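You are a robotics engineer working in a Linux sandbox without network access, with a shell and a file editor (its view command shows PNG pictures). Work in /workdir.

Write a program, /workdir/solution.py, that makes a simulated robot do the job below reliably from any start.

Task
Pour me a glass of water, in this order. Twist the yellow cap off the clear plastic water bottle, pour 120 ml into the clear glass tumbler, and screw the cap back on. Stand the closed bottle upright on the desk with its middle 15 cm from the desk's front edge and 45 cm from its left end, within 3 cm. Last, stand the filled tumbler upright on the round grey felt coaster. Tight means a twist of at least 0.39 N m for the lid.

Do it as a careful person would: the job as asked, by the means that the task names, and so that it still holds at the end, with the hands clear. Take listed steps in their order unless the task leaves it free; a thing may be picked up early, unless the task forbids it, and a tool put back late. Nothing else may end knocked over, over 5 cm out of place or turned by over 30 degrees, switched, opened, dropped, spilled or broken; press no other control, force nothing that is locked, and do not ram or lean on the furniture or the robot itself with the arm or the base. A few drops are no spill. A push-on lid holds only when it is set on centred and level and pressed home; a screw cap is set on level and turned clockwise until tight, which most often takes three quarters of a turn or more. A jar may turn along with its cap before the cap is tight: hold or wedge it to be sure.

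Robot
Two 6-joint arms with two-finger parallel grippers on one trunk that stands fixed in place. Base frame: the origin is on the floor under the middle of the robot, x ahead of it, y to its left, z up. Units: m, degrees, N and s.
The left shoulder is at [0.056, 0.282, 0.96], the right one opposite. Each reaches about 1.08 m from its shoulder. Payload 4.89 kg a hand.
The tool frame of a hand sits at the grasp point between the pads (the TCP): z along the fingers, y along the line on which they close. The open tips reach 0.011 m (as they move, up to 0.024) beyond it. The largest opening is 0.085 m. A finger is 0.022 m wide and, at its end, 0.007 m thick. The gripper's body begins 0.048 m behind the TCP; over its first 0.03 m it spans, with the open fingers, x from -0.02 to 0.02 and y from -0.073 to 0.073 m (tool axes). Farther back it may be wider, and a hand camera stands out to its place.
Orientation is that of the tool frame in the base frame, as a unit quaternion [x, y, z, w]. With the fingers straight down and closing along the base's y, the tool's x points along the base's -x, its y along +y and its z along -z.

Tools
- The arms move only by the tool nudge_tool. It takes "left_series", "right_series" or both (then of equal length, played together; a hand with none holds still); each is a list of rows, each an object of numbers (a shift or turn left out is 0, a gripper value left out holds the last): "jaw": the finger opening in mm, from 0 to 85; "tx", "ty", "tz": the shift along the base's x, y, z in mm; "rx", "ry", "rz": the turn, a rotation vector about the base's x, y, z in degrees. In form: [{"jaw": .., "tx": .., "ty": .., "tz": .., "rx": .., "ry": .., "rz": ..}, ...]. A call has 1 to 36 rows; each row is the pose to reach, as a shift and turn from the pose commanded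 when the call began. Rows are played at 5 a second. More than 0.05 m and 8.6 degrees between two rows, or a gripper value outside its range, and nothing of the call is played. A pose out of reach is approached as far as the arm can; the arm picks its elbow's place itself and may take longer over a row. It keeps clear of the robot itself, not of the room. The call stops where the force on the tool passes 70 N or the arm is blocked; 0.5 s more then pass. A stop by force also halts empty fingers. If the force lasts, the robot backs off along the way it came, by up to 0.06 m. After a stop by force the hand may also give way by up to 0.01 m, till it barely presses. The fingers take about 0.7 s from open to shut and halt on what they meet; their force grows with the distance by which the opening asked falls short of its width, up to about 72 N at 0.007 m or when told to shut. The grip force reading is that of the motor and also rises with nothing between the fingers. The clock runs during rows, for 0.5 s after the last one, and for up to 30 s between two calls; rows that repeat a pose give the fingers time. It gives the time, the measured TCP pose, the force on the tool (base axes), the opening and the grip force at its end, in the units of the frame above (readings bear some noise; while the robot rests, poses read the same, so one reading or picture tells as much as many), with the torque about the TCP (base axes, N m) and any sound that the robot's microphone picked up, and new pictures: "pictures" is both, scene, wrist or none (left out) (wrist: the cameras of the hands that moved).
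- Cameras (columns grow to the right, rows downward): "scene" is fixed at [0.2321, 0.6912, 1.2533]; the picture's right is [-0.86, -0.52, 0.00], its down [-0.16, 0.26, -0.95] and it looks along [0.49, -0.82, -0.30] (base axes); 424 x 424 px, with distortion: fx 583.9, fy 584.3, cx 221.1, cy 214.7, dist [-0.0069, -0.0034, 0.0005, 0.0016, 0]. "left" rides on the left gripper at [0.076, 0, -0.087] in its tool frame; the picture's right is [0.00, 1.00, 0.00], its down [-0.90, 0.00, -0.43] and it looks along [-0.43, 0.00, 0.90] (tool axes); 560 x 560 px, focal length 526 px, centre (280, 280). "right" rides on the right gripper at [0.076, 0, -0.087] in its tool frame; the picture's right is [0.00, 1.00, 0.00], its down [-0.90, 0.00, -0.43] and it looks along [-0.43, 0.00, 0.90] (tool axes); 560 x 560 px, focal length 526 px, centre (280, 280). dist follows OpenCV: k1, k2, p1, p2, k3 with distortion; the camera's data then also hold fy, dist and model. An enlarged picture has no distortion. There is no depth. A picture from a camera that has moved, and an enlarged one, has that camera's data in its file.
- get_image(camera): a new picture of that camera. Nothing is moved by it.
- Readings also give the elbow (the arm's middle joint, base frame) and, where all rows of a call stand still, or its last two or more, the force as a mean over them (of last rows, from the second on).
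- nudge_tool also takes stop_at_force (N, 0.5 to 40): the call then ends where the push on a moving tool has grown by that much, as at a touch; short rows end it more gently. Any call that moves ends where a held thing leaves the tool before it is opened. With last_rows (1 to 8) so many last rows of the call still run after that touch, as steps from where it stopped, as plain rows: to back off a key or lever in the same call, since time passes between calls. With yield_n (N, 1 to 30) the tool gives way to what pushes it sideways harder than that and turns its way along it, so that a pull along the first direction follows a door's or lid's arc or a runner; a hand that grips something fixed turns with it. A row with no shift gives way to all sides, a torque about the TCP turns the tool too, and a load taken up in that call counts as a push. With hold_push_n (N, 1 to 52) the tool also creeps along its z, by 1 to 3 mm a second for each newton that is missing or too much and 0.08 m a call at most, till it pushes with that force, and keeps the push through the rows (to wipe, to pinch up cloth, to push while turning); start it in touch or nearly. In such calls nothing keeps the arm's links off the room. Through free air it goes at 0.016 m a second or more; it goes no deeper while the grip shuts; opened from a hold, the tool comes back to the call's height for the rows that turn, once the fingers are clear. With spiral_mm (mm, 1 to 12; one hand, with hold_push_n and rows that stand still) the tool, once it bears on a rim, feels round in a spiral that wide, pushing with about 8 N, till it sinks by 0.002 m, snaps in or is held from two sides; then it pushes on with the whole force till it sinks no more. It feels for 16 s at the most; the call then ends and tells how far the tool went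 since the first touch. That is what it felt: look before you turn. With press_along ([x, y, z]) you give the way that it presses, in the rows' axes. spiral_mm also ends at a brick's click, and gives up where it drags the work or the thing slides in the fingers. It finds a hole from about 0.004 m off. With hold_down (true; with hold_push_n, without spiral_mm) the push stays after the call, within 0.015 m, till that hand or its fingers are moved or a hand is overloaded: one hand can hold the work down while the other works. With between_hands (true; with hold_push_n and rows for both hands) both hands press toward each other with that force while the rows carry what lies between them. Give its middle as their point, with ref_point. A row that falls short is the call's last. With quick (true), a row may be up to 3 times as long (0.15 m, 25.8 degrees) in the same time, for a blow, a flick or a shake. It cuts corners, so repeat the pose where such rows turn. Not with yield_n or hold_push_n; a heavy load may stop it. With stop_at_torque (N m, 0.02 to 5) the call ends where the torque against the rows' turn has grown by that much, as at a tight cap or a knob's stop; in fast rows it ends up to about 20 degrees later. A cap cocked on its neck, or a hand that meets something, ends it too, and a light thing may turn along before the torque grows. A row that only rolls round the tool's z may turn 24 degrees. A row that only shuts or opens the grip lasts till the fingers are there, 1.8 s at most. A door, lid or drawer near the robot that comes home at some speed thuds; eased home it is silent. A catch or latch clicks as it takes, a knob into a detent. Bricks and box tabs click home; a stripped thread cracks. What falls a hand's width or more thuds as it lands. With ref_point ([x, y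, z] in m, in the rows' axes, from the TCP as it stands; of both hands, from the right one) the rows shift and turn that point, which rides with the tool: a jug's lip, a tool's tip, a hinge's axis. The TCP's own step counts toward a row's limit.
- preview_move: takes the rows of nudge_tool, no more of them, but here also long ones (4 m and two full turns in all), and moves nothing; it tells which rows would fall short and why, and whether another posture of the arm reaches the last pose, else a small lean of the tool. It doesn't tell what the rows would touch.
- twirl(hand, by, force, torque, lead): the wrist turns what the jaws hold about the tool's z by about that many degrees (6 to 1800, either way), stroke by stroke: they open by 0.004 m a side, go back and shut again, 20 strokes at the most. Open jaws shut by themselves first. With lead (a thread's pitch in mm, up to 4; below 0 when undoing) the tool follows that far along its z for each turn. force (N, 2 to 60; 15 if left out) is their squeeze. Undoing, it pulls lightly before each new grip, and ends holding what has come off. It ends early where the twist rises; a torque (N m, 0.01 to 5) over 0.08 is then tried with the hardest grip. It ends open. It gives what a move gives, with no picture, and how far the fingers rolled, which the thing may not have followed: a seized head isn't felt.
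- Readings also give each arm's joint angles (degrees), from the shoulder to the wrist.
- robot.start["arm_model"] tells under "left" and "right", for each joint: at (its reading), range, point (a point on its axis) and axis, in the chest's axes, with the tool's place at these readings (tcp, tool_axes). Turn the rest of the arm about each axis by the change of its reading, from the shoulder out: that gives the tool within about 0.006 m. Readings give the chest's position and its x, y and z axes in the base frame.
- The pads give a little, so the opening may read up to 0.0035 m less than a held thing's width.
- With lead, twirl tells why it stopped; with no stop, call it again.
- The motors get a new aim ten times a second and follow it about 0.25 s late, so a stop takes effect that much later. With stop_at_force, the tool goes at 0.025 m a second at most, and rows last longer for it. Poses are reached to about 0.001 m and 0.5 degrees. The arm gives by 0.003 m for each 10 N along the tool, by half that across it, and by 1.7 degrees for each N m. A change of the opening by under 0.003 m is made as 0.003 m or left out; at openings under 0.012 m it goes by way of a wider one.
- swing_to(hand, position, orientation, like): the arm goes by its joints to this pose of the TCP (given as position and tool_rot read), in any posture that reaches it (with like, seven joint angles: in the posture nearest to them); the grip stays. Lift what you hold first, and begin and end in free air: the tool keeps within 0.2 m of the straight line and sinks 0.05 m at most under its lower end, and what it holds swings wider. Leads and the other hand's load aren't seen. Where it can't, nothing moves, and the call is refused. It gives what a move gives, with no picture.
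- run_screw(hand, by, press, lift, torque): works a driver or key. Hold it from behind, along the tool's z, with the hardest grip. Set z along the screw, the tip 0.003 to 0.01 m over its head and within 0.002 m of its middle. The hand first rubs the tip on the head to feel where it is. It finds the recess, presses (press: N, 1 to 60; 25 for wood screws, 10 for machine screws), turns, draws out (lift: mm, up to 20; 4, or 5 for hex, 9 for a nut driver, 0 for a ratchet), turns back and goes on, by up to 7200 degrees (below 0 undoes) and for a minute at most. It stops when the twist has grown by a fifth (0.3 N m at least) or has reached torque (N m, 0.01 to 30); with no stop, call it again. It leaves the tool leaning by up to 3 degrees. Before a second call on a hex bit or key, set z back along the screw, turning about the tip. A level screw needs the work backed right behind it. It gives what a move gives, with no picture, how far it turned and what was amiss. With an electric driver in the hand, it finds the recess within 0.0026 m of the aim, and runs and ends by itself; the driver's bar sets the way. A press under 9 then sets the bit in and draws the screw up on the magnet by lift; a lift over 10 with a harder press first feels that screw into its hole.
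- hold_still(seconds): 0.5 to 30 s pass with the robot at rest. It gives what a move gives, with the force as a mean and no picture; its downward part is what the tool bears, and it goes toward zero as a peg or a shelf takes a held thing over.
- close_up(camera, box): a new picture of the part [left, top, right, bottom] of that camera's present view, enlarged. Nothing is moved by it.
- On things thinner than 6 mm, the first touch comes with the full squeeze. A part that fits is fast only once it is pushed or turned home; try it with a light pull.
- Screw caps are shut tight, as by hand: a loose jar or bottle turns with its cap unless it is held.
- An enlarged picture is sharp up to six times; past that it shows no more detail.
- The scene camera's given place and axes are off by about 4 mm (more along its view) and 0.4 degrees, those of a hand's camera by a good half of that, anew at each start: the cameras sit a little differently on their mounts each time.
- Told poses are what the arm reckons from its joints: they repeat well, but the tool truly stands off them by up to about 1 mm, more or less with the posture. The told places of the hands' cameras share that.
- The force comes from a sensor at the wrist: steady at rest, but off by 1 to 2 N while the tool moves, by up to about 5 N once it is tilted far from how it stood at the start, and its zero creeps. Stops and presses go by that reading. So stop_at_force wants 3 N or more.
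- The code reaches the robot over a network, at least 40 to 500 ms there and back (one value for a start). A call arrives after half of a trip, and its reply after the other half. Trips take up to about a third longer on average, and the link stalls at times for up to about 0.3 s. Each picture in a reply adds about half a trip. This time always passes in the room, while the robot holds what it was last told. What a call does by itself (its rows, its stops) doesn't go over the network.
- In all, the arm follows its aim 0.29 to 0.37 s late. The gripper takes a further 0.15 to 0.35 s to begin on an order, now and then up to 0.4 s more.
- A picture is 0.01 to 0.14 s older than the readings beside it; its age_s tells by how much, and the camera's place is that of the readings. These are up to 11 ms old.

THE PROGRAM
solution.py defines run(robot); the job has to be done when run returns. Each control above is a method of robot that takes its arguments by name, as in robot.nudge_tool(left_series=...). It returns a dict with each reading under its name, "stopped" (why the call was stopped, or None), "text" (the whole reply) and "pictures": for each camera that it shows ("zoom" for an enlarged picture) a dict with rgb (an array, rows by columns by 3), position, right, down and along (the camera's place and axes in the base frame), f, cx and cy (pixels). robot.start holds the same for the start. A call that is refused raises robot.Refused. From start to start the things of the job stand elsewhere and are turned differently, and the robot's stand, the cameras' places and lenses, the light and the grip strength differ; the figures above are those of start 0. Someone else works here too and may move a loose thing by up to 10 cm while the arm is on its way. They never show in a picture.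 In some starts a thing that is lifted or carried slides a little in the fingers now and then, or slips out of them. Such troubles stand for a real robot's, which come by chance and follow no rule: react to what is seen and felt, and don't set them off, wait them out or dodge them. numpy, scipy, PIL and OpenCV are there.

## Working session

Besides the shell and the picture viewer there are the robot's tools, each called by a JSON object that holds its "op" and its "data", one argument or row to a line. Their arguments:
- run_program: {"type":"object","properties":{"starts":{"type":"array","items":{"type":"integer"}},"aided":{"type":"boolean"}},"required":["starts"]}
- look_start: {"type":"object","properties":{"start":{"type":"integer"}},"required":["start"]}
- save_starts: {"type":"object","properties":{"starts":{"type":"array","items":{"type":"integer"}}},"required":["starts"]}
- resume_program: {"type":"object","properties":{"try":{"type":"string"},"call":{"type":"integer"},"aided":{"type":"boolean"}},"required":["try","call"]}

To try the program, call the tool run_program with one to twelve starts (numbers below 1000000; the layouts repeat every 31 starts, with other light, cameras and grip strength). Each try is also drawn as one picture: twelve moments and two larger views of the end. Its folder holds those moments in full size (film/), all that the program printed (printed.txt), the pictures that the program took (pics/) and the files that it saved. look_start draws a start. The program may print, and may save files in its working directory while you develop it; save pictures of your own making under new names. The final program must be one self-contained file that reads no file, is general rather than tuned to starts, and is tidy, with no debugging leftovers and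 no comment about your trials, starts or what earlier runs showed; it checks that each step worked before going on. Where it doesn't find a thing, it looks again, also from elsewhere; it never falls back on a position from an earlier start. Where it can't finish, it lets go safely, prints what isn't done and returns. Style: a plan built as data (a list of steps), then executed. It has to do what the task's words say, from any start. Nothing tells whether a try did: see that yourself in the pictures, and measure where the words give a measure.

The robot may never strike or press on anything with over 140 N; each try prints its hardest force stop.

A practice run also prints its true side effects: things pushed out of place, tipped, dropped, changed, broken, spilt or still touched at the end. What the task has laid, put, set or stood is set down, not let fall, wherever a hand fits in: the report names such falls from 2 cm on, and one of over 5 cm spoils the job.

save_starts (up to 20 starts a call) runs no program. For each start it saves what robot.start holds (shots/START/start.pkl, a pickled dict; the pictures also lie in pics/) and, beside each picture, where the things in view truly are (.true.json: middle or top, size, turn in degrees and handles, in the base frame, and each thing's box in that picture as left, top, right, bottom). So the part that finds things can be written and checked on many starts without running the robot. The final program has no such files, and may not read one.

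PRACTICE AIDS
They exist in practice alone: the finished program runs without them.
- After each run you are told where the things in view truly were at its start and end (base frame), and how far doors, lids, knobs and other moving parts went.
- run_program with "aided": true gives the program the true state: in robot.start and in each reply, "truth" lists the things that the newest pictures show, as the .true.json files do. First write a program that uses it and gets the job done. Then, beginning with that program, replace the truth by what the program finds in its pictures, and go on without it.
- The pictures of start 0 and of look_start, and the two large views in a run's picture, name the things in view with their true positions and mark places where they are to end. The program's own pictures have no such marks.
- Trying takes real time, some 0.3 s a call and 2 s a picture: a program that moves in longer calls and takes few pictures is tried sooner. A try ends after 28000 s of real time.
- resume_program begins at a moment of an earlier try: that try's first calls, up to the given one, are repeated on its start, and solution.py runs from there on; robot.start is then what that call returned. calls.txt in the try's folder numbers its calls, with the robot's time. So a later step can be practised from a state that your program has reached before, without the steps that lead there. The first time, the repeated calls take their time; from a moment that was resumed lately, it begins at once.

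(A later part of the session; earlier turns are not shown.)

```bash
cd /workdir; cat src/c_room.py src/d_arm.py
```

```text
# ---------------------------------------------------------------- finding room

def arm_balls(hand, poses, opening):
    """Balls that cover hand and forearm at each pose (middles, radii), and which poses the arm reaches.

    The left arm works with its wrist turned over."""
    poses, side = np.atleast_2d(poses), SIDES[hand]
    axes = axes_of(poses)
    z = axes[:, :, 2]
    wrist = poses[:, :3] - HAND_LENGTH * z - BASES[hand]
    plane = np.radians(arm_plane(hand, (wrist + BASES[hand]).T))
    out, normal = np.c_[np.cos(plane), np.sin(plane), 0 * plane], np.c_[-np.sin(plane), np.cos(plane), 0 * plane]
    link = side * np.cross(normal, z)
    bend = np.linalg.norm(link, axis=1)
    link /= bend[:, None]
    knuckle = wrist - WRIST_LINK * link + side * WRIST_ASIDE * normal
    span = np.linalg.norm(knuckle, axis=1)
    rise = np.arcsin(knuckle[:, 2] / span) + np.arccos(
        np.minimum((UPPER_ARM ** 2 + span ** 2 - FOREARM ** 2) / (2 * UPPER_ARM * span), 1.0))
    elbow = UPPER_ARM * (np.cos(rise)[:, None] * out + np.sin(rise)[:, None] * UP)
    unrolled = (np.cross(link, z) * axes[:, :, 1]).sum(1) > np.cos(np.radians(172))
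    half = opening / 2
    parts = np.array([(0, s * y, depth, r) for s in (1, -1) for y, depth, r in
                      ((half + 0.004, 0.004, 0.013), (half + 0.008, -0.022, 0.016), (half + 0.008, -0.055, 0.023))]
                     + [(0, 0, -0.09, 0.042), (0, 0, -0.135, 0.045), (0, 0, -0.185, 0.047), (0.076, 0, -0.1, 0.033)])
    joints = [wrist, wrist - WRIST_LINK * link] + [knuckle + k * (elbow - knuckle) for k in (0.0, 0.25, 0.5)]
    middles = np.concatenate([poses[:, None, :3] + parts[:, :3] @ axes.transpose(0, 2, 1),
                              BASES[hand] + np.stack(joints, 1)], 1)
    return middles, np.r_[parts[:, 3], [0.06] * 5], (span < REACH) & (span > 0.3) & (bend > 0.35) & unrolled


def arm_plane(hand, wrist):
    """The bearing of the upright plane in which the arm lies with its wrist at this place."""
    x, y = wrist[0] - BASES[hand][0], wrist[1] - BASES[hand][1]
    return np.degrees(np.arctan2(y, x) + SIDES[hand] * np.arcsin(WRIST_ASIDE / np.hypot(x, y)))


def arms_apart(left_poses, right_pose):
    left, left_radii, _ = arm_balls("left", left_poses, BOTTLE_GRIP.width)
    right, right_radii, _ = arm_balls("right", right_pose, CAP_WIDTH)
    return (np.linalg.norm(left[:, :, None] - right[0], axis=-1) - left_radii[:, None] - right_radii).min()


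def grip_pose(grip, place, heading):
    return np.r_[at(place, grip.height), heading, grip.dip, grip.roll]


def way_in(grip, place, heading):
    """The poses by which a hand comes to its grip, the grip's own last."""
    return [np.r_[at(place, height) - back * toward(heading), heading, dip, grip.roll]
            for back, height, dip in grip.approach] + [grip_pose(grip, place, heading)]


def cap_pose(place, height, roll, aside=0.0):
    """The right hand over the bottle; aside shifts it so that the neck comes under its camera."""
    pose = np.r_[at(place, height), arm_plane("right", place), 90.0, roll]
    pose[:3] -= aside * axes_of(pose)[:, 0]
    return pose


def pour_pose(place, heading, tilt, slid=0.0):
    """The left hand's pose that tilts the bottle's lip over a tumbler, clear of its rim and of the desk.

    slid is how far the neck has moved in the hand, in tool axes."""
    c, s = np.cos(np.radians(tilt)), np.sin(np.radians(tilt))
    height = 0.025 + max(GLASS_H, BOTTLE_H * c + (BOTTLE_R - LIP_R) * s)
    back = np.interp(tilt, (0, 30, 45, 55), (0.115, 0.06, 0.026, 0.012))
    pose = np.r_[at(place, height) + back * toward(heading + 90), heading, 0.0, tilt]
    pose[:3] -= axes_of(pose) @ np.add([BOTTLE_H - BOTTLE_GRIP.height, LIP_R, 0.0], slid)
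    return pose


def watch_pose(place, heading, roll):
    """The right hand's pose that shows tumbler and bottle neck beside the cap that it holds."""
    sight = axes_of([0, 0, 0, heading, 24, roll])
    axes = sight @ turn([0, 12, 0])
    angles = Rotation.from_matrix(axes).as_euler("ZYZ", degrees=True) - [0, 90, 180]
    return np.r_[at(place, 0.068) - 0.28 * sight[:, 2] - axes @ CAMERA_AT, angles[:2], angles[2] % 360]


def first_found(results):
    return next((result for result in results if result is not None), None)


class Desk:
    """Where the things stand, and the moves that there is room for."""

    def __init__(self, front, left_end):
        self.front, self.left_end = front, left_end
        self.goal = (front + FROM_FRONT, left_end - FROM_LEFT)
        self.area = (front + 0.01, front + 0.48, -0.62, left_end)
        self.places = {}

    def spots(self, near):
        """Places on the desk's clear front strip, off the coaster, nearest first."""
        spots = grid(self.front + np.arange(0.055, 0.2, 0.035), np.arange(-0.3, self.left_end - 0.09, 0.04))
        return sorted((tuple(spot) for spot in spots if self.bare(spot)), key=lambda spot: apart(spot, near))

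    def bare(self, place):
        return (0.045 < place[0] - self.front < CLEAR_DEPTH - 0.05
                and apart(place, self.places["coaster"]) > COASTER_R + GLASS_FOOT_R + 0.015)

    def ground(self, place):
        """The height over the desk at which a vessel stands at this place."""
        return COASTER_H if apart(place, self.places["coaster"]) < COASTER_R else 0.0

    def room(self, hand, poses, opening, *things):
        """The least gap between the arm and the desk or the given (thing, place); negative out of reach."""
        middles, radii, reached = arm_balls(hand, poses, opening)
        x, y, z = middles.transpose(2, 0, 1)
        clutter = np.interp(x - self.front, (CLEAR_DEPTH, CLEAR_DEPTH + 0.03, 0.45, 0.5), (0, 0.025, 0.025, 0.11))
        gaps = np.hypot(np.maximum(self.front - x, 0), np.maximum(z - DESK_Z - clutter, 0)) + 0.005
        for thing, place in things:
            radius, height = VESSELS[thing]
            gaps = np.minimum(gaps, np.hypot(np.maximum(np.hypot(x - place[0], y - place[1]) - radius, 0),
                                             np.maximum(z - DESK_Z - height, 0)))
        return float((gaps - radii).min()) if reached.all() else -1.0

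    @lru_cache(maxsize=None)
    def heading_at(self, grip, place, other):
        """The heading from which a hand best takes or leaves a thing at this place, or None."""
        ahead = bearing(np.subtract(place, BASES[grip.hand][:2]))
        best, least = None, 0.008
        for offset in (0, -10, 10, -20, 20, -30, 30, -40, 40):
            room = min(self.room(grip.hand, dense(way_in(grip, place, ahead + offset), 0.03, 15), OPEN, other), 0.025)
            if room > least + 0.002:
                best, least = ahead + offset, room
            if least > 0.022:
                break
        return best

    def legs(self, poses):
        """The (lift, poses) of a carry's legs; over the coaster they are higher and short, so as not to drag it."""
        near = [k for k in range(1, len(poses)) if apart(poses[k], self.places["coaster"]) < COASTER_R + GLASS_TOP_R]
        first, *others = np.split(poses, near[::2])
        return [(LIFT, first)] + [(COASTER_LIFT, leg) for leg in others]

    def passable(self, grip, stops, other):
        """Whether a thing can be carried just over the desk through these (place, heading)."""
        poses = dense([raised(grip_pose(grip, *stop), LIFT) for stop in stops], 0.02, 8)
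        gaps = np.linalg.norm(poses[:, :2] - other[1], axis=1) - BOTTLE_R - GLASS_TOP_R
        return gaps.min() > min(0.02, gaps[0] - 0.001) and self.room(grip.hand, poses, grip.width, other) > 0.008

    @lru_cache(maxsize=None)
    def route(self, grip, start, end, other, last_heading=None):
        """The (place, heading) stops by which a hand carries a thing past the other one, or None."""
        first = start, self.heading_at(grip, start, other)
        if first[1] is None or apart(end, other[1]) < 0.095:
            return None
        last = end, self.heading_at(grip, end, other) if last_heading is None else last_heading
        if last[1] is None:
            return None
        if self.passable(grip, (first, last), other):
            return first, last
        for via in sorted(self.spots(start), key=lambda spot: apart(start, spot) + apart(spot, end))[:40]:
            middle = via, self.heading_at(grip, via, other) if apart(via, other[1]) > 0.095 else None
            if middle[1] is not None and self.passable(grip, (first, middle, last), other):
                return first, middle, last
        return None

    def carries(self, goals, grips):
        """The (grip, route) of each carry that takes the things to these (thing, place) in turn, or None."""
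        places, carries = dict(self.places), []
        for thing, end in goals:
            if places[thing] == end:
                continue
            other = next((name, places[name]) for name in VESSELS if name != thing)
            routes = ((grip, self.route(grip, places[thing], end, other)) for grip in grips if grip.thing == thing)
            carries.append(next(((grip, route) for grip, route in routes if route), None))
            if carries[-1] is None:
                return None
            places[thing] = end
        return carries

    def carries_after_clearing(self, goals, grips, movable):
        """As carries, but if need be one of the movable things is first stood somewhere else."""
        firsts = [[]] + [[(thing, spot)] for thing in movable for spot in self.spots(self.places[thing])[::2]
                         if apart(spot, self.goal) > 0.06]
        return first_found(self.carries(first + goals, grips) for first in firsts)

    @lru_cache(maxsize=None)
    def pour_setup(self, place, coaster):
        """The left hand's heading and the right hand's pose for a pour at this place, or None."""
        for heading in (-20, -10, -30, 0):
            tilting = np.array([pour_pose(place, heading, tilt) for tilt in range(0, 105, 8)])
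            if (place[0] + 0.25 * toward(heading + 90)[0] > self.front + CLEAR_DEPTH
                    or self.room("left", tilting, BOTTLE_GRIP.width, ("tumbler", place)) < 0.006):
                continue
            for sight in (heading + 70, heading + 55, heading + 85):
                for roll in (270, 90):
                    watch = watch_pose(place, sight, roll)
                    if (apart(at(place) + 0.07 * toward(sight), coaster) > 0.09
                            and self.room("right", [raised(watch, 0.15), watch], CAP_WIDTH) > 0.03
                            and arms_apart(tilting, watch) > 0.05):
                        return heading, watch
        return None

    def route_to_pour(self, station, place):
        heading = self.pour_setup(place, self.places["coaster"])[0]
        beside = tuple(pour_pose(place, heading, 0.0)[:2])
        return self.route(BOTTLE_GRIP, station, beside, ("tumbler", place), heading)

    @lru_cache(maxsize=None)
    def cap_reachable(self, place):
        poses = [cap_pose(place, TRAVEL, roll, 0.04) for roll in (90, 270)]
        return self.room("right", poses, OPEN) > 0

    def good_for_pour(self, place):
        """Whether the tumbler can be filled here and then be taken past the finished bottle."""
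        coaster = self.places["coaster"]
        return bool(self.bare(place) and apart(place, self.goal) > 0.115 and self.pour_setup(place, coaster)
                    and self.route(GLASS_GRIP, place, coaster, ("bottle", self.goal)))

    def good_station(self, station, place):
        """Whether the bottle can be opened and shut here with the tumbler at place."""
        return bool(self.bare(station) and apart(station, self.goal) > 0.055 and apart(station, place) > 0.115
                    and station[1] > place[1] + 0.05 and self.cap_reachable(station)
                    and self.route_to_pour(station, place)
                    and self.route(BOTTLE_GRIP, station, self.goal, ("tumbler", place)))

    def layouts(self):
        """Good places for the tumbler and the bottle, the present ones first, each in both orders."""
        bottle, tumbler = self.places["bottle"], self.places["tumbler"]
        for place in filter(self.good_for_pour, [tumbler] + self.spots(np.add(self.goal, (0.0, -0.18)))):
            stations = [bottle] + self.spots(at(place) + 0.13 * toward(100))
            for station in islice((spot for spot in stations if self.good_station(spot, place)), 2):
                yield [("tumbler", place), ("bottle", station)]
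                yield [("bottle", station), ("tumbler", place)]

    def arrangement(self, grips):
        """The carries after which the bottle can be opened and the tumbler filled, or None."""
        return first_found(chain(
            (self.carries(goals, grips) for goals in islice(self.layouts(), 60)),
            (self.carries_after_clearing(goals, grips, VESSELS) for goals in islice(self.layouts(), 12))))


# ---------------------------------------------------------------- the arms

class Arm:
    """An arm with its hand and its camera."""

    def __init__(self, robot, hand, readings):
        self.robot, self.hand, self.readings = robot, hand, readings
        self.angles = np.array(RESTS[hand][3:], float)
        self.camera_shift = np.zeros(3)

    def __getitem__(self, reading):
        return np.array(self.readings[f"{self.hand}_{reading}"])

    @property
    def pose(self):
        return np.r_[self["position"], self.angles]

    @property
    def axes(self):
        return Rotation.from_quat(self["tool_rot"]).as_matrix()

    def call(self, control, **arguments):
        try:
            reply = getattr(self.robot, control)(**arguments)
        except self.robot.Refused as refusal:
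            raise Failed(f"the robot refused a call: {refusal}") from None
        self.readings.update(reply)
        return reply

    def play(self, rows, **options):
        """Play rows; gives why they were stopped, or None."""
        return self.call("nudge_tool", **{f"{self.hand}_series": rows}, **options)["stopped"]

    def follow(self, path, step, swing, settle=True, **options):
        """Go along a path of poses; gives why the arm was stopped, or None."""
        poses = dense([self.pose, *path], step, swing)[1:]
        if swing > 8:
            poses = np.vstack([self.pose, poses])
        if settle:
            poses = np.vstack([poses, poses[-1]])
        size = min(36, int(165 / swing))
        for part in np.array_split(poses, -(-len(poses) // size)):
            passed = dense([self.pose, *part], 1.0, 1.0)
            rows = np.c_[1000 * (part[:, :3] - self["position"]), turn_between(self.axes, axes_of(part))]
            stopped = self.play([dict(zip(ROW_KEYS, row)) for row in rows.tolist()], **options)
            if stopped or np.linalg.norm(turn_between(self.axes, axes_of(part[-1]))) > 3:
                self.angles = passed[np.linalg.norm(turn_between(self.axes, axes_of(passed)), axis=1).argmin(), 3:]
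                return stopped or "it fell short"
            self.angles = part[-1, 3:]
        return None

    def move(self, *path, step=0.04, swing=7.0, **options):
        """Go along a path through free air."""
        stopped = self.follow(path, step, swing, **options)
        if stopped or np.linalg.norm(self["position"] - path[-1][:3]) > 0.008:
            raise Failed(f"the {self.hand} arm did not get to its aim: {stopped or 'it fell short'}")

    def feel(self, pose, force, step=0.004):
        """Go to a pose, but stop at a touch; tells whether it was stopped."""
        return bool(self.follow([pose], step, 4.0, settle=False, stop_at_force=force))

    def roll(self, to):
        """Roll the hand in free air."""
        self.move(np.r_[self.pose[:5], to], swing=20.0)

    def swing(self, pose):
        self.call("swing_to", hand=self.hand, position=list(pose[:3]), like=list(POSTURES[self.hand]),
                  orientation=Rotation.from_matrix(axes_of(pose)).as_quat().tolist())
        self.angles = np.array(pose[3:], float)

    def jaw(self, opening):
        self.play([{"jaw": round(1000 * opening, 1)}] * 2)

    def grips(self, width):
        return -0.004 < self["width"] - width < 0.003

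    def wait(self, seconds):
        self.call("hold_still", seconds=seconds)

    def rise(self):
        """Go straight up to the height at which the hand clears all things."""
        if self.pose[2] < DESK_Z + TRAVEL - 0.005:
            self.move(np.r_[at(self.pose, TRAVEL), self.angles])

    def look(self):
        return View.of(self.call("get_image", camera=self.hand)["pictures"][self.hand], self.camera_shift)

    def look_closely(self, box):
        """An enlarged view, and the time at which it was taken."""
        picture = self.call("close_up", camera=self.hand, box=box)["pictures"]["zoom"]
        return View.of(picture, self.camera_shift), self.readings["time"] - picture["age_s"]


class Pouring:
    """The left hand tips the bottle over the tumbler while the right one watches neck and water."""

    FIRST_TILT, LAST_TILT = 56.0, 104.0
    SHORT_ML, TOP_UP_ML = 5.0, 18.0
    MOST_RISE_ML, MOST_FALL_ML = 30.0, 12.0

    def __init__(self, left, right):
        self.left, self.right = left, right
        self.poured, self.tilt = 0.0, self.FIRST_TILT
        self.place = self.heading = self.box = self.gauge = self.slid = None

    @property
    def full(self):
        return self.poured > POUR_ML - self.SHORT_ML

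    def aim(self, place, heading):
        """Take the measure of the tumbler that stands before the right hand's camera."""
        self.place, self.heading, self.slid = place, heading, np.zeros(3)
        self.box = self.right.look().box(at(place, 0.088), 0.102)
        view = self.right.look_closely(self.box)[0]
        self.gauge = Gauge(view, glass_foot(view, place))
        note("foot", self.gauge.foot)

    def tip(self, tilt, swing):
        now = self.left.pose[5]
        tilts = np.linspace(now, tilt, int(abs(tilt - now) / (swing - 0.1)) + 2)[1:]
        self.left.move(*[pour_pose(self.place, self.heading, value, self.slid) for value in tilts],
                       swing=swing, settle=False)

    def watch(self):
        """Read the gauge and follow the neck if it has moved; gives the reading and its time."""
        view, time = self.right.look_closely(self.box)
        if not self.left.grips(BOTTLE_GRIP.width):
            raise Failed("the bottle is no longer in the hand")
        if not self.gauge.in_place(view):
            raise Failed("the tumbler is no longer in its place")
        off = neck_slide(view, self.left["position"] + self.left.axes @ self.slid, self.left.axes)
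        note("lip", off, self.slid)
        if off is not None and np.linalg.norm(off) > 0.007:
            self.slid = self.slid + np.clip(off, -0.015, 0.015)
        reading = self.gauge.read(view)
        self.poured = min(reading or self.poured, self.poured + self.MOST_RISE_ML)
        return reading, time

    def trickle(self):
        """Tilt on, no faster than the water rises, until the measure is about full or its level is hidden.

        Moving water reads high, a thin stream most of all; a full stream runs on for a moment."""
        excess, run_on = (6.0, 0.0) if self.poured > POUR_ML - self.TOP_UP_ML else (1.0, 1.3)
        levels, times, last = [], [], 0.0
        while self.tilt < self.LAST_TILT:
            self.tip(self.tilt, 3.0)
            reading, time = self.watch()
            levels, times = levels[-2:] + [self.poured], times[-2:] + [time]
            flow = (self.poured - levels[0]) / max(time - times[0], 1.0)
            missing = POUR_ML + excess - self.poured
            note("pour", self.tilt, self.poured, flow, time)
            if missing < run_on * np.clip(flow, 2.0, 15.0) or reading < last - self.MOST_FALL_ML:
                return
            wanted = np.clip(missing / 7, 2.5, 7.0)
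            if not self.poured:
                self.tilt += 3.0 if self.tilt < 68 else 1.5
            elif max(flow, reading - last) < wanted:
                self.tilt += 0.085 * wanted + 0.1
            last = reading
        raise Failed("no more water comes out of the bottle")

    def fill(self):
        """Pour, let the water come to rest, and add to it until the measure is full; ends upright."""
        try:
            self.left.move(pour_pose(self.place, self.heading, 0.0))
            self.tip(self.FIRST_TILT, 4.0)
            self.watch()
            for _ in range(6):
                self.trickle()
                self.tilt -= 1.0
                self.tip(self.tilt - 15, 7.0)
                self.left.wait(2.0)
                self.watch()
                note("calm", self.poured)
                if self.full:
                    return
            raise Failed("the measure did not get full")
        finally:
            self.tilt = max(self.tilt - 4.0, self.FIRST_TILT)
            self.tip(min(self.left.pose[5], self.FIRST_TILT), 7.0)
            self.tip(0.0, 4.0)
```

```bash
cd /workdir; cat src/e_job.py; cat dev/x_paths.py; cat dev/trace.py
```

```text
# ---------------------------------------------------------------- the job

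class Job:
    """The steps of the job and what is known while they run."""

    def __init__(self, robot):
        readings = dict(robot.start)
        self.arms = {hand: Arm(robot, hand, readings) for hand in BASES}
        self.left, self.right = self.arms["left"], self.arms["right"]
        self.desk = None
        self.held = None
        self.lifted = self.tare = 0.0
        self.exits = {hand: [] for hand in BASES}
        self.cap = ON_BOTTLE
        self.pouring = Pouring(self.left, self.right)

    # -- looking

    def views_from(self, lookouts):
        views = {}
        for hand, poses in lookouts.items():
            self.rest(hand)
            for pose in poses:
                self.arms[hand].move(pose)
                views.setdefault(hand, []).append(self.arms[hand].look())
            self.rest(hand)
        return views

    def find(self, thing, views, reach=None, least=0.29):
        """Look for a thing in these views, within reach of where it was; notes its place if found."""
        area, places = self.desk.area, self.desk.places
        x, y = last = places.get(thing, (0.0, 0.0))
        if reach:
            area = (x - reach, x + reach, y - reach, y + reach)
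        if thing == "bottle":
            place = find_bottle(views, area, self.cap == ON_BOTTLE)
        elif thing == "coaster":
            place = find_coaster(views, area)
        else:
            place = find_glass(views, area, places["bottle"], self.desk.ground(last), last, least)
        note("found", thing, place)
        if place is not None:
            places[thing] = tuple(place)
        return place is not None

    def still_there(self, thing, arm):
        """Look at a thing; if it has been moved, find where it comes to rest and give False."""
        places = self.desk.places
        for look in range(6):
            last = places[thing]
            if not self.find(thing, [arm.look()], 0.12):
                self.search(thing)
                break
            if apart(places[thing], last) < (0.003 if look else 0.015):
                if not look:
                    return True
                break
            arm.wait(1.0)
        print(f"The {thing} stands elsewhere; planning anew.")
        return False

    def survey(self):
        for hand, arm in self.arms.items():
            arm.jaw(OPEN)
            arm.swing(RESTS[hand])
        views = []
        for lookouts, least in LOOKOUTS:
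            for hand, own in self.views_from(lookouts).items():
                shift = camera_shift(own)
                views += [view.shifted(shift - self.arms[hand].camera_shift) for view in own]
                self.arms[hand].camera_shift = shift
                note("shift", hand, shift)
            edges = find_desk(views)
            note("desk", edges)
            self.desk = Desk(*edges) if edges else None
            if self.desk and all(self.find(thing, views, least=least) for thing in THINGS):
                return
        self.desk = None
        raise Failed("the desk, the bottle, the coaster or the tumbler was not found")

    def search(self, *things):
        """Look over the whole desk again for things that may not be where they were."""
        self.let_go()
        views = []
        for lookouts, least in LOOKOUTS:
            views += chain(*self.views_from(lookouts).values())
            if all(self.find(thing, views, least=least) for thing in things):
                return
        raise Failed(f"the {' or the '.join(things)} was not found")

    # -- carrying

    def back_off(self, hand):
        """Draw a hand that has let go back to where it sees the thing whole."""
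        path, self.exits[hand] = self.exits[hand][:2], self.exits[hand][2:]
        if path:
            self.arms[hand].move(*path, step=0.03)

    def rest(self, hand):
        """Bring a hand that holds no vessel up and out of the way."""
        arm = self.arms[hand]
        path, self.exits[hand] = self.exits[hand], []
        if path:
            arm.move(*path, step=0.03)
        if np.linalg.norm(arm.pose[:3] - RESTS[hand][:3]) > 0.01:
            arm.rise()
            arm.move(RESTS[hand])

    def fetch(self, grip, heading):
        """Take hold of a thing, looking at it on the way; False if it is not where it was."""
        if self.held == grip:
            return True
        self.let_go()
        for hand in BASES:
            if hand != grip.hand or self.exits[hand]:
                self.rest(hand)
        arm, places = self.arms[grip.hand], self.desk.places
        arm.rise()
        for stage in range(len(grip.approach)):
            pose = way_in(grip, places[grip.thing], heading)[stage]
            arm.move(pose)
            self.exits[grip.hand].insert(0, pose)
            if not self.still_there(grip.thing, arm):
                return False
        *_, before, pose = way_in(grip, places[grip.thing], heading)
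        if np.linalg.norm((arm.pose - before)[:3]) > 0.0015:
            arm.move(before)
        self.exits[grip.hand][0] = before
        if arm.feel(raised(pose, self.desk.ground(places[grip.thing])), 6.0, 0.005):
            raise Failed(f"the hand met something on its way to the {grip.thing}")
        self.shut_on(grip)
        return True

    def shut_on(self, grip):
        """Shut the open hand on the thing that stands between its fingers."""
        arm = self.arms[grip.hand]
        self.tare = arm["contact_force"][2]
        arm.jaw(grip.width - SQUEEZE)
        if not arm.grips(grip.width):
            arm.jaw(OPEN)
            raise Failed(f"the {grip.thing} was not between the fingers")
        self.held, self.exits[grip.hand] = grip, []

    def regrip(self):
        """Let the held thing stand flat on its foot for a moment, and grip it anew at the right height.

        Where a finger meets the thing on the way down, a grip in between brings it to the middle."""
        grip, arm = self.held, self.arms[self.held.hand]
        for _ in range(3):
            self.let_go()
            pose = raised(grip_pose(grip, arm.pose[:2], arm.pose[3]), self.desk.ground(arm.pose))
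            stopped = abs(arm.pose[2] - pose[2]) > 0.0015 and arm.feel(pose, 6.0)
            self.shut_on(grip)
            if not stopped:
                return

    def check_hold(self):
        """Follow the held thing's place, and notice if it has left the hand."""
        grip, arm = self.held, self.arms[self.held.hand]
        self.desk.places[grip.thing] = tuple(arm.pose[:2])
        if not arm.grips(grip.width):
            self.lifted = 0.0
            self.let_go()
            raise Failed(f"the {grip.thing} slipped out of the hand")

    def lift(self, height):
        """Have the held thing at least this high over what it stood on."""
        if height > self.lifted:
            arm = self.arms[self.held.hand]
            pose, self.lifted = raised(arm.pose, height - self.lifted), height
            arm.move(pose, step=0.01, settle=False)

    def convey(self, route):
        """Carry the held thing along a route, just over the desk; where it slides down, grip it anew."""
        grip, arm = self.held, self.arms[self.held.hand]
        stops = [(arm.pose[:2], arm.pose[3]), *route[1:]]
        for height, leg in self.desk.legs(dense([grip_pose(grip, *stop) for stop in stops], 0.018, 4.0)):
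            try:
                self.lift(height)
                arm.move(*raised(leg, arm.pose[2] - leg[0, 2]), step=0.02, swing=4.5)
            finally:
                self.check_hold()
            note("load", self.tare - arm["contact_force"][2])
            if self.tare - arm["contact_force"][2] < LEAST_LOAD_N:
                print(f"The {grip.thing} has slid in the fingers; gripping it anew.")
                self.regrip()

    def set_down(self):
        """Lower the held thing until it stands; a touch that comes early has to be felt twice."""
        if not self.lifted:
            return
        grip, arm = self.held, self.arms[self.held.hand]
        pose = raised(grip_pose(grip, arm.pose[:2], arm.pose[3]), self.desk.ground(arm.pose))
        touched = pose[2]
        for _ in range(4):
            stopped = arm.feel(raised(pose, -0.012), 3.0, 0.003)
            if not stopped or arm.pose[2] < pose[2] + 0.001 or abs(arm.pose[2] - touched) < 0.001:
                break
            touched = arm.pose[2]
        note("set down", arm.pose[2] - pose[2])
        self.lifted = 0.0
        self.check_hold()

    def let_go(self):
        """Stand the held vessel on the desk and open the hand; rest takes the hand away."""
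        self.set_down()
        if self.held:
            grip, arm, self.held = self.held, self.arms[self.held.hand], None
            arm.jaw(OPEN)
            self.exits[grip.hand] = way_in(grip, arm.pose[:2], arm.pose[3])[-2::-1]

    def carry_out(self, plan):
        """Do the first carry that plan(grips) gives, again and again, until it gives no more."""
        for _ in range(8):
            carries = plan([grip for grip in GRIPS if grip.hand == "left" or self.cap != IN_HAND])
            note("plan", carries)
            if carries is None:
                raise Failed("there is no room to move the things")
            if not carries:
                return
            grip, route = carries[0]
            if self.fetch(grip, route[0][1]):
                self.convey(route)
                self.set_down()
                self.desk.places[grip.thing] = route[-1][0]
        raise Failed("the things did not stay where they were put")

    def hold_bottle(self):
        """Have the bottle standing in the left hand where it can be opened, and the tumbler beside it."""
        places = self.desk.places
        for _ in range(4):
            self.carry_out(self.desk.arrangement)
            station = places["bottle"]
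            if self.fetch(BOTTLE_GRIP, self.desk.heading_at(BOTTLE_GRIP, station, ("tumbler", places["tumbler"]))):
                places["bottle"] = station
                return
        raise Failed("the bottle could not be taken")

    def stand(self, thing, goal, within):
        """Stand a thing at the place that goal() gives, let go and see that it is there."""
        for _ in range(4):
            self.carry_out(lambda grips: self.desk.carries_after_clearing([(thing, goal())], grips, ["tumbler"]))
            hand = self.held.hand if self.held else "right"
            self.let_go()
            self.back_off(hand)
            view = self.arms[hand].look()
            things = ("coaster", thing) if thing == "tumbler" else (thing,)
            if not all(self.find(name, [view], 0.12) for name in things):
                self.search(thing)
            self.rest(hand)
            if apart(self.desk.places[thing], goal()) < within:
                return
        raise Failed(f"the {thing} does not stand at its place")

    # -- the cap

    def find_neck(self, rolls):
        """The place of the neck from two opposite views, in which the camera's errors cancel."""
        station = self.left.pose[:2]
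        area = (station[0] - 0.03, station[0] + 0.03, station[1] - 0.03, station[1] + 0.03)
        self.right.rise()
        self.right.move(cap_pose(station, TRAVEL, rolls[0], 0.04))
        for extra in (0, 45, -45):
            found = []
            for roll in np.add(rolls, extra):
                self.right.roll(roll)
                self.right.move(cap_pose(station, 0.285, roll, 0.04))
                found.append(find_bottle([self.right.look()], area, self.cap == ON_BOTTLE))
            note("neck", found)
            if all(place is not None for place in found) and apart(*found) < 0.01:
                return np.mean(found, 0)
        raise Failed("the bottle's neck was not found")

    def check_cap(self):
        """How far the cap has slid into the right hand; notices if it has left the hand."""
        if not self.right.grips(CAP_WIDTH):
            self.cap = DROPPED
            raise Failed("the cap slipped out of the hand")
        slid = cap_slide(self.right.look().in_tool(self.right.camera_shift))
        note("cap slid", slid)
        return slid or 0.0

    def take_cap(self, neck, height, roll):
        """Grip the cap anew, with the hand at this height and roll."""
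        self.right.jaw(CAP_WIDTH + 0.018)
        self.right.move(cap_pose(neck, self.right.pose[2] - DESK_Z, self.right.pose[5]))
        self.right.roll(roll)
        if self.right.feel(cap_pose(neck, height, roll), 6.0, 0.005):
            raise Failed("the fingers met something beside the cap")
        self.right.jaw(CAP_WIDTH - SQUEEZE)
        if not self.right.grips(CAP_WIDTH):
            raise Failed("the cap was not between the fingers")

    def turn_cap(self, to, swing, **options):
        """Roll the hand that holds the cap, following the thread; tells whether it was stopped."""
        pose = self.right.pose
        aim = raised(np.r_[pose[:5], to], -THREAD_PITCH * (to - pose[5]) / 360)
        return bool(self.right.follow([aim], 0.01, swing, settle=False, **options))

    def cap_lifts(self):
        """Pull lightly at the cap; it is either lifted off or left where its thread holds it."""
        pose = self.right.pose
        held_back = self.right.feel(raised(pose, 0.016), 6.0, 0.003)
        if held_back:
            self.right.feel(pose, 6.0, 0.003)
        self.cap = ON_BOTTLE if held_back else IN_HAND
        return not held_back

    def open_bottle(self):
        if self.cap != ON_BOTTLE:
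            return
        self.hold_bottle()
        self.regrip()
        self.right.jaw(OPEN)
        neck = self.find_neck((90, 270))
        self.right.move(cap_pose(neck, 0.26, 270))
        height = CAP_GRIP_H
        for _ in range(4):
            self.take_cap(neck, height, LAST_ROLL)
            self.turn_cap(LAST_ROLL - 30, 5.0)
            self.turn_cap(FIRST_ROLL, 18.0)
            if self.cap_lifts():
                self.right.rise()
                self.check_cap()
                return
            height = CAP_SEAT_H
        raise Failed("the cap did not come off")

    def seat_cap(self, neck, feel_round):
        """Set the held cap over the neck; where it bears on the rim, feel round until it sinks.

        A cap that has slid deep into the hand is left on the neck and gripped anew."""
        self.right.roll(FIRST_ROLL)
        self.right.move(cap_pose(neck, CAP_SEAT_H + 0.025, FIRST_ROLL))
        slid = self.check_cap()
        seat = CAP_SEAT_H - slid
        for _ in range(3):
            self.right.feel(cap_pose(neck, seat - 0.005, FIRST_ROLL), 5.0, 0.003)
            if self.right.pose[2] - DESK_Z < seat + 0.009:
                break
        note("touch", self.right.pose[2] - DESK_Z - seat)
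        if slid > 0.017:
            self.take_cap(neck, CAP_SEAT_H, FIRST_ROLL)
        elif feel_round or self.right.pose[2] - DESK_Z > seat + 0.003:
            self.right.play([{}] * 5, hold_push_n=8, spiral_mm=5)
            note("seat", self.right.pose[2] - DESK_Z - seat, self.right.pose[:2] - neck)

    def screw_stroke(self):
        """Turn the cap on as far as the wrist goes, the last degrees by feel; tells whether it is tight."""
        self.right.wait(0.5)
        slack = self.right["moment"][2]
        while (self.right.pose[5] < LAST_ROLL - 24
               and self.turn_cap(LAST_ROLL - 18, 7.0, stop_at_torque=0.2, hold_push_n=5)):
            twists = [0.0]
            while len(twists) <= 6 and twists[-1] < TIGHT_NM + 0.16:
                self.turn_cap(self.right.pose[5] + 3, 3.0)
                twists.append(self.right["moment"][2] - slack)
            note("tight", self.right.pose[5], twists, self.right.pose[2] - DESK_Z)
            if twists[-1] >= TIGHT_NM + 0.16 or min(twists[-3:]) > TIGHT_NM + 0.04:
                return True
        return False

    def close_bottle(self):
        self.open_bottle()
        if self.cap == DROPPED:
            raise Failed("the cap is not in the hand")
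        self.hold_bottle()
        self.regrip()
        neck = self.find_neck((270, 90))
        for attempt in range(3):
            self.seat_cap(neck, feel_round=attempt > 0)
            tight = self.screw_stroke()
            if tight or not self.cap_lifts():
                break
        else:
            raise Failed("the cap did not catch the thread")
        self.cap = ON_BOTTLE
        if tight and self.right.pose[5] - FIRST_ROLL < 150:
            raise Failed("the cap jammed early and may sit cocked")
        for _ in range(3):
            if not tight:
                self.take_cap(self.right.pose[:2], CAP_GRIP_H, FIRST_ROLL)
                tight = self.screw_stroke()
        if not tight:
            raise Failed("the cap did not get tight")
        self.right.jaw(OPEN)
        self.rest("right")

    def lay_cap_down(self):
        """Lay the held cap on a free spot of the desk."""
        places = self.desk.places
        spot = first_found(spot for spot in self.desk.spots(RESTS["right"]) if self.desk.cap_reachable(spot)
                           and min(apart(spot, places[thing]) for thing in VESSELS) > 0.15)
        if spot is None:
            raise Failed("there is no free spot for the cap")
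        self.right.rise()
        self.right.move(cap_pose(spot, TRAVEL, 180), cap_pose(spot, 0.05, 180))
        self.right.feel(cap_pose(spot, 0.015, 180), 4.0, 0.003)
        self.right.jaw(CAP_WIDTH + 0.018)
        self.cap = DROPPED
        self.rest("right")

    # -- pouring

    def pour(self):
        if self.pouring.full:
            return
        places = self.desk.places
        for _ in range(4):
            self.hold_bottle()
            station, planned = places["bottle"], places["tumbler"]
            heading, watch = self.desk.pour_setup(planned, places["coaster"])
            self.right.move(np.r_[at(watch, TRAVEL), watch[3:]])
            self.right.move(watch)
            if self.still_there("tumbler", self.right):
                break
            self.rest("right")
        else:
            raise Failed("the tumbler did not stay in its place")
        self.pouring.aim(places["tumbler"], heading)
        places["tumbler"] = planned
        route = self.desk.route_to_pour(station, planned)
        self.convey(route)
        try:
            self.lift(LIFT)
            self.pouring.fill()
        finally:
            self.check_hold()
        print(f"The tumbler holds {self.pouring.poured:.0f} ml.")
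        self.convey(route[::-1])
        self.set_down()
        places["bottle"] = station

    # -- serving

    def put_bottle(self):
        self.stand("bottle", lambda: self.desk.goal, 0.014)

    def serve(self):
        places = self.desk.places
        self.right.move(np.r_[at(places["coaster"], TRAVEL) - 0.12 * toward(10), 10, 80, 180])
        self.still_there("coaster", self.right)
        self.stand("tumbler", lambda: places["coaster"], 0.01)

    def inspect(self):
        """Look over the finished desk, and put right what has been moved meanwhile."""
        places = self.desk.places
        self.search(*VESSELS)
        if apart(places["bottle"], self.desk.goal) > 0.022:
            self.put_bottle()
        if apart(places["tumbler"], places["coaster"]) > 0.016:
            self.serve()

    # -- mishaps

    def clear_hands(self):
        """Stand down what is held and take both hands out of the way; the cap stays in the hand."""
        if self.cap != IN_HAND and not (self.held and self.held.hand == "right"):
            self.right.jaw(OPEN)
            self.rest("right")
        self.let_go()
        for hand in BASES:
            self.rest(hand)

    def take_stock(self):
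        """After a mishap, see anew where the vessels are."""
        self.clear_hands()
        if self.desk:
            self.search(*VESSELS)

    def give_up(self):
        self.clear_hands()
        if self.cap == IN_HAND:
            self.lay_cap_down()


Step = namedtuple("Step", "name action")
PLAN = [
    Step("find the things", Job.survey),
    Step("twist the cap off", Job.open_bottle),
    Step("pour the water", Job.pour),
    Step("screw the cap back on", Job.close_bottle),
    Step("stand the bottle at its place", Job.put_bottle),
    Step("stand the tumbler on the coaster", Job.serve),
    Step("see that all stands as asked", Job.inspect),
]
LOOK_AGAIN = Step("see where the things are", Job.take_stock)
GIVE_UP = Step("put everything down", Job.give_up)


def attempt(job, step):
    try:
        step.action(job)
    except Failed as failure:
        print(f"Could not {step.name}: {failure}.")
        return False
    return True


def run(robot):
    job = Job(robot)
    for index, step in enumerate(PLAN):
        if not (attempt(job, step) or any(attempt(job, LOOK_AGAIN) and attempt(job, step) for _ in range(3))):
            attempt(job, GIVE_UP)
            print("Not done: " + "; ".join(left.name for left in PLAN[index:]) + ".")
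            return
    print("Done.")

# ---- forced rare paths
LOOKOUTS = ((LOOKOUTS[0][0], 0.95), LOOKOUTS[1])
_survey = Job.survey
def _s(self):
    global LOOKOUTS
    _survey(self); LOOKOUTS = ((LOOKOUTS[0][0], 0.33), LOOKOUTS[1])
    p = self.desk.places; p["bottle"] = (p["bottle"][0] - 0.05, p["bottle"][1] + 0.06)
_seat = Job.seat_cap
_n = {"seat": 0, "stroke": 0, "pour": 0}
def _seat2(self, neck, feel_round):
    _n["seat"] += 1
    if _n["seat"] == 1: neck = neck + np.array([0.002, 0.002])
    _seat(self, neck, feel_round)
    if _n["seat"] == 1: self.take_cap(neck - np.array([0.002, 0.002]), CAP_SEAT_H, 190)
Job.seat_cap = _seat2
_watch = Pouring.watch
def _w(self):
    r = _watch(self)
    if self.poured > 60 and not _n["pour"]:
        _n["pour"] = 1
        raise Failed("forced")
    return r
Pouring.watch = _w
_serve = Job.serve
def _sv(self):
    p = self.desk.places
    if not _n.get("sv"):
        _n["sv"] = 1; p["coaster"] = (p["coaster"][0] + 0.03, p["coaster"][1] - 0.07)
    _serve(self)
PLAN[0] = Step(PLAN[0].name, _s); PLAN[5] = Step(PLAN[5].name, _sv)


# ---- development tracing
import time as _time
_T = open("trace.txt", "w", buffering=1)
np.set_printoptions(precision=4, suppress=True, linewidth=250, legacy="1.25")
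def _f(v):
    if isinstance(v, Grip): return v.hand[0] + ":" + v.thing
    if isinstance(v, (float, np.floating)): return f"{v:.4f}"
    if isinstance(v, (list, tuple, np.ndarray)) and np.ndim(np.array(v, object)) > 0: return "(" + " ".join(_f(x) for x in v) + ")"
    return str(v)
def note(*a):
    try: _T.write("   # " + " ".join(_f(x) for x in a) + "\n")
    except Exception: _T.write("   # " + str(a) + "\n")
class _Proxy:
    def __init__(s, r): s.r = r; s.start = r.start; s.Refused = r.Refused; s.n = 0; s.truth = {}; s.t0 = _time.time()
    def __getattr__(s, name):
        def f(**kw):
            try: r = getattr(s.r, name)(**kw)
            except s.Refused as e:
                _T.write(f"REFUSED {name} {e}\n"); raise
            s.n += 1
            hs = [h for h in BASES if h + "_series" in kw or kw.get("hand") == h]
            o = {k: v for k, v in kw.items() if not k.endswith("_series") and k not in ("like", "orientation", "position", "hand")}
            line = f"{s.n} t={r.get('time')} [{_time.time()-s.t0:.0f}] {name[:5]} {o or ''}"
            for h in hs:
                rows = kw.get(h + "_series", [{}])
                line += f" {h[0]} n={len(rows)} {rows[-1].get('jaw','')} p={r[h+'_position']} j6={r[h+'_joint angles'][-1]} w={r[h+'_width']} F={r[h+'_contact_force']} M={r[h+'_moment']}"
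            if name == "hold_still": line += f" L{r.get('left_mean force')} R{r.get('right_mean force')}"
            if r.get("stopped"): line += " STOP " + r["stopped"][:130]
            extra = [l for l in r["text"].split("\n") if any(w in l for w in ("sound", "heard", "thud", "click", "crack"))]
            _T.write(line + (" X " + str(extra) if extra else "") + "\n")
            for t in r.get("truth") or []:
                if t["name"] in ("water bottle", "lid", "tumbler", "grey felt coaster") and (r.get("pictures")):
                    v = f"{t.get('centre')} tilt {t.get('tilt')} yaw {t.get('yaw')} z {t.get('foot_top_z')}"
                    if s.truth.get(t["name"]) != v: s.truth[t["name"]] = v; _T.write(f"      T {t['name']} {v}\n")
            return r
        return f
_run = run
_print = print
def print(*a):
    _print(*a); _T.write("PRINT " + " ".join(map(str, a)) + "\n")
def run(robot):
    _run(_Proxy(robot))
```

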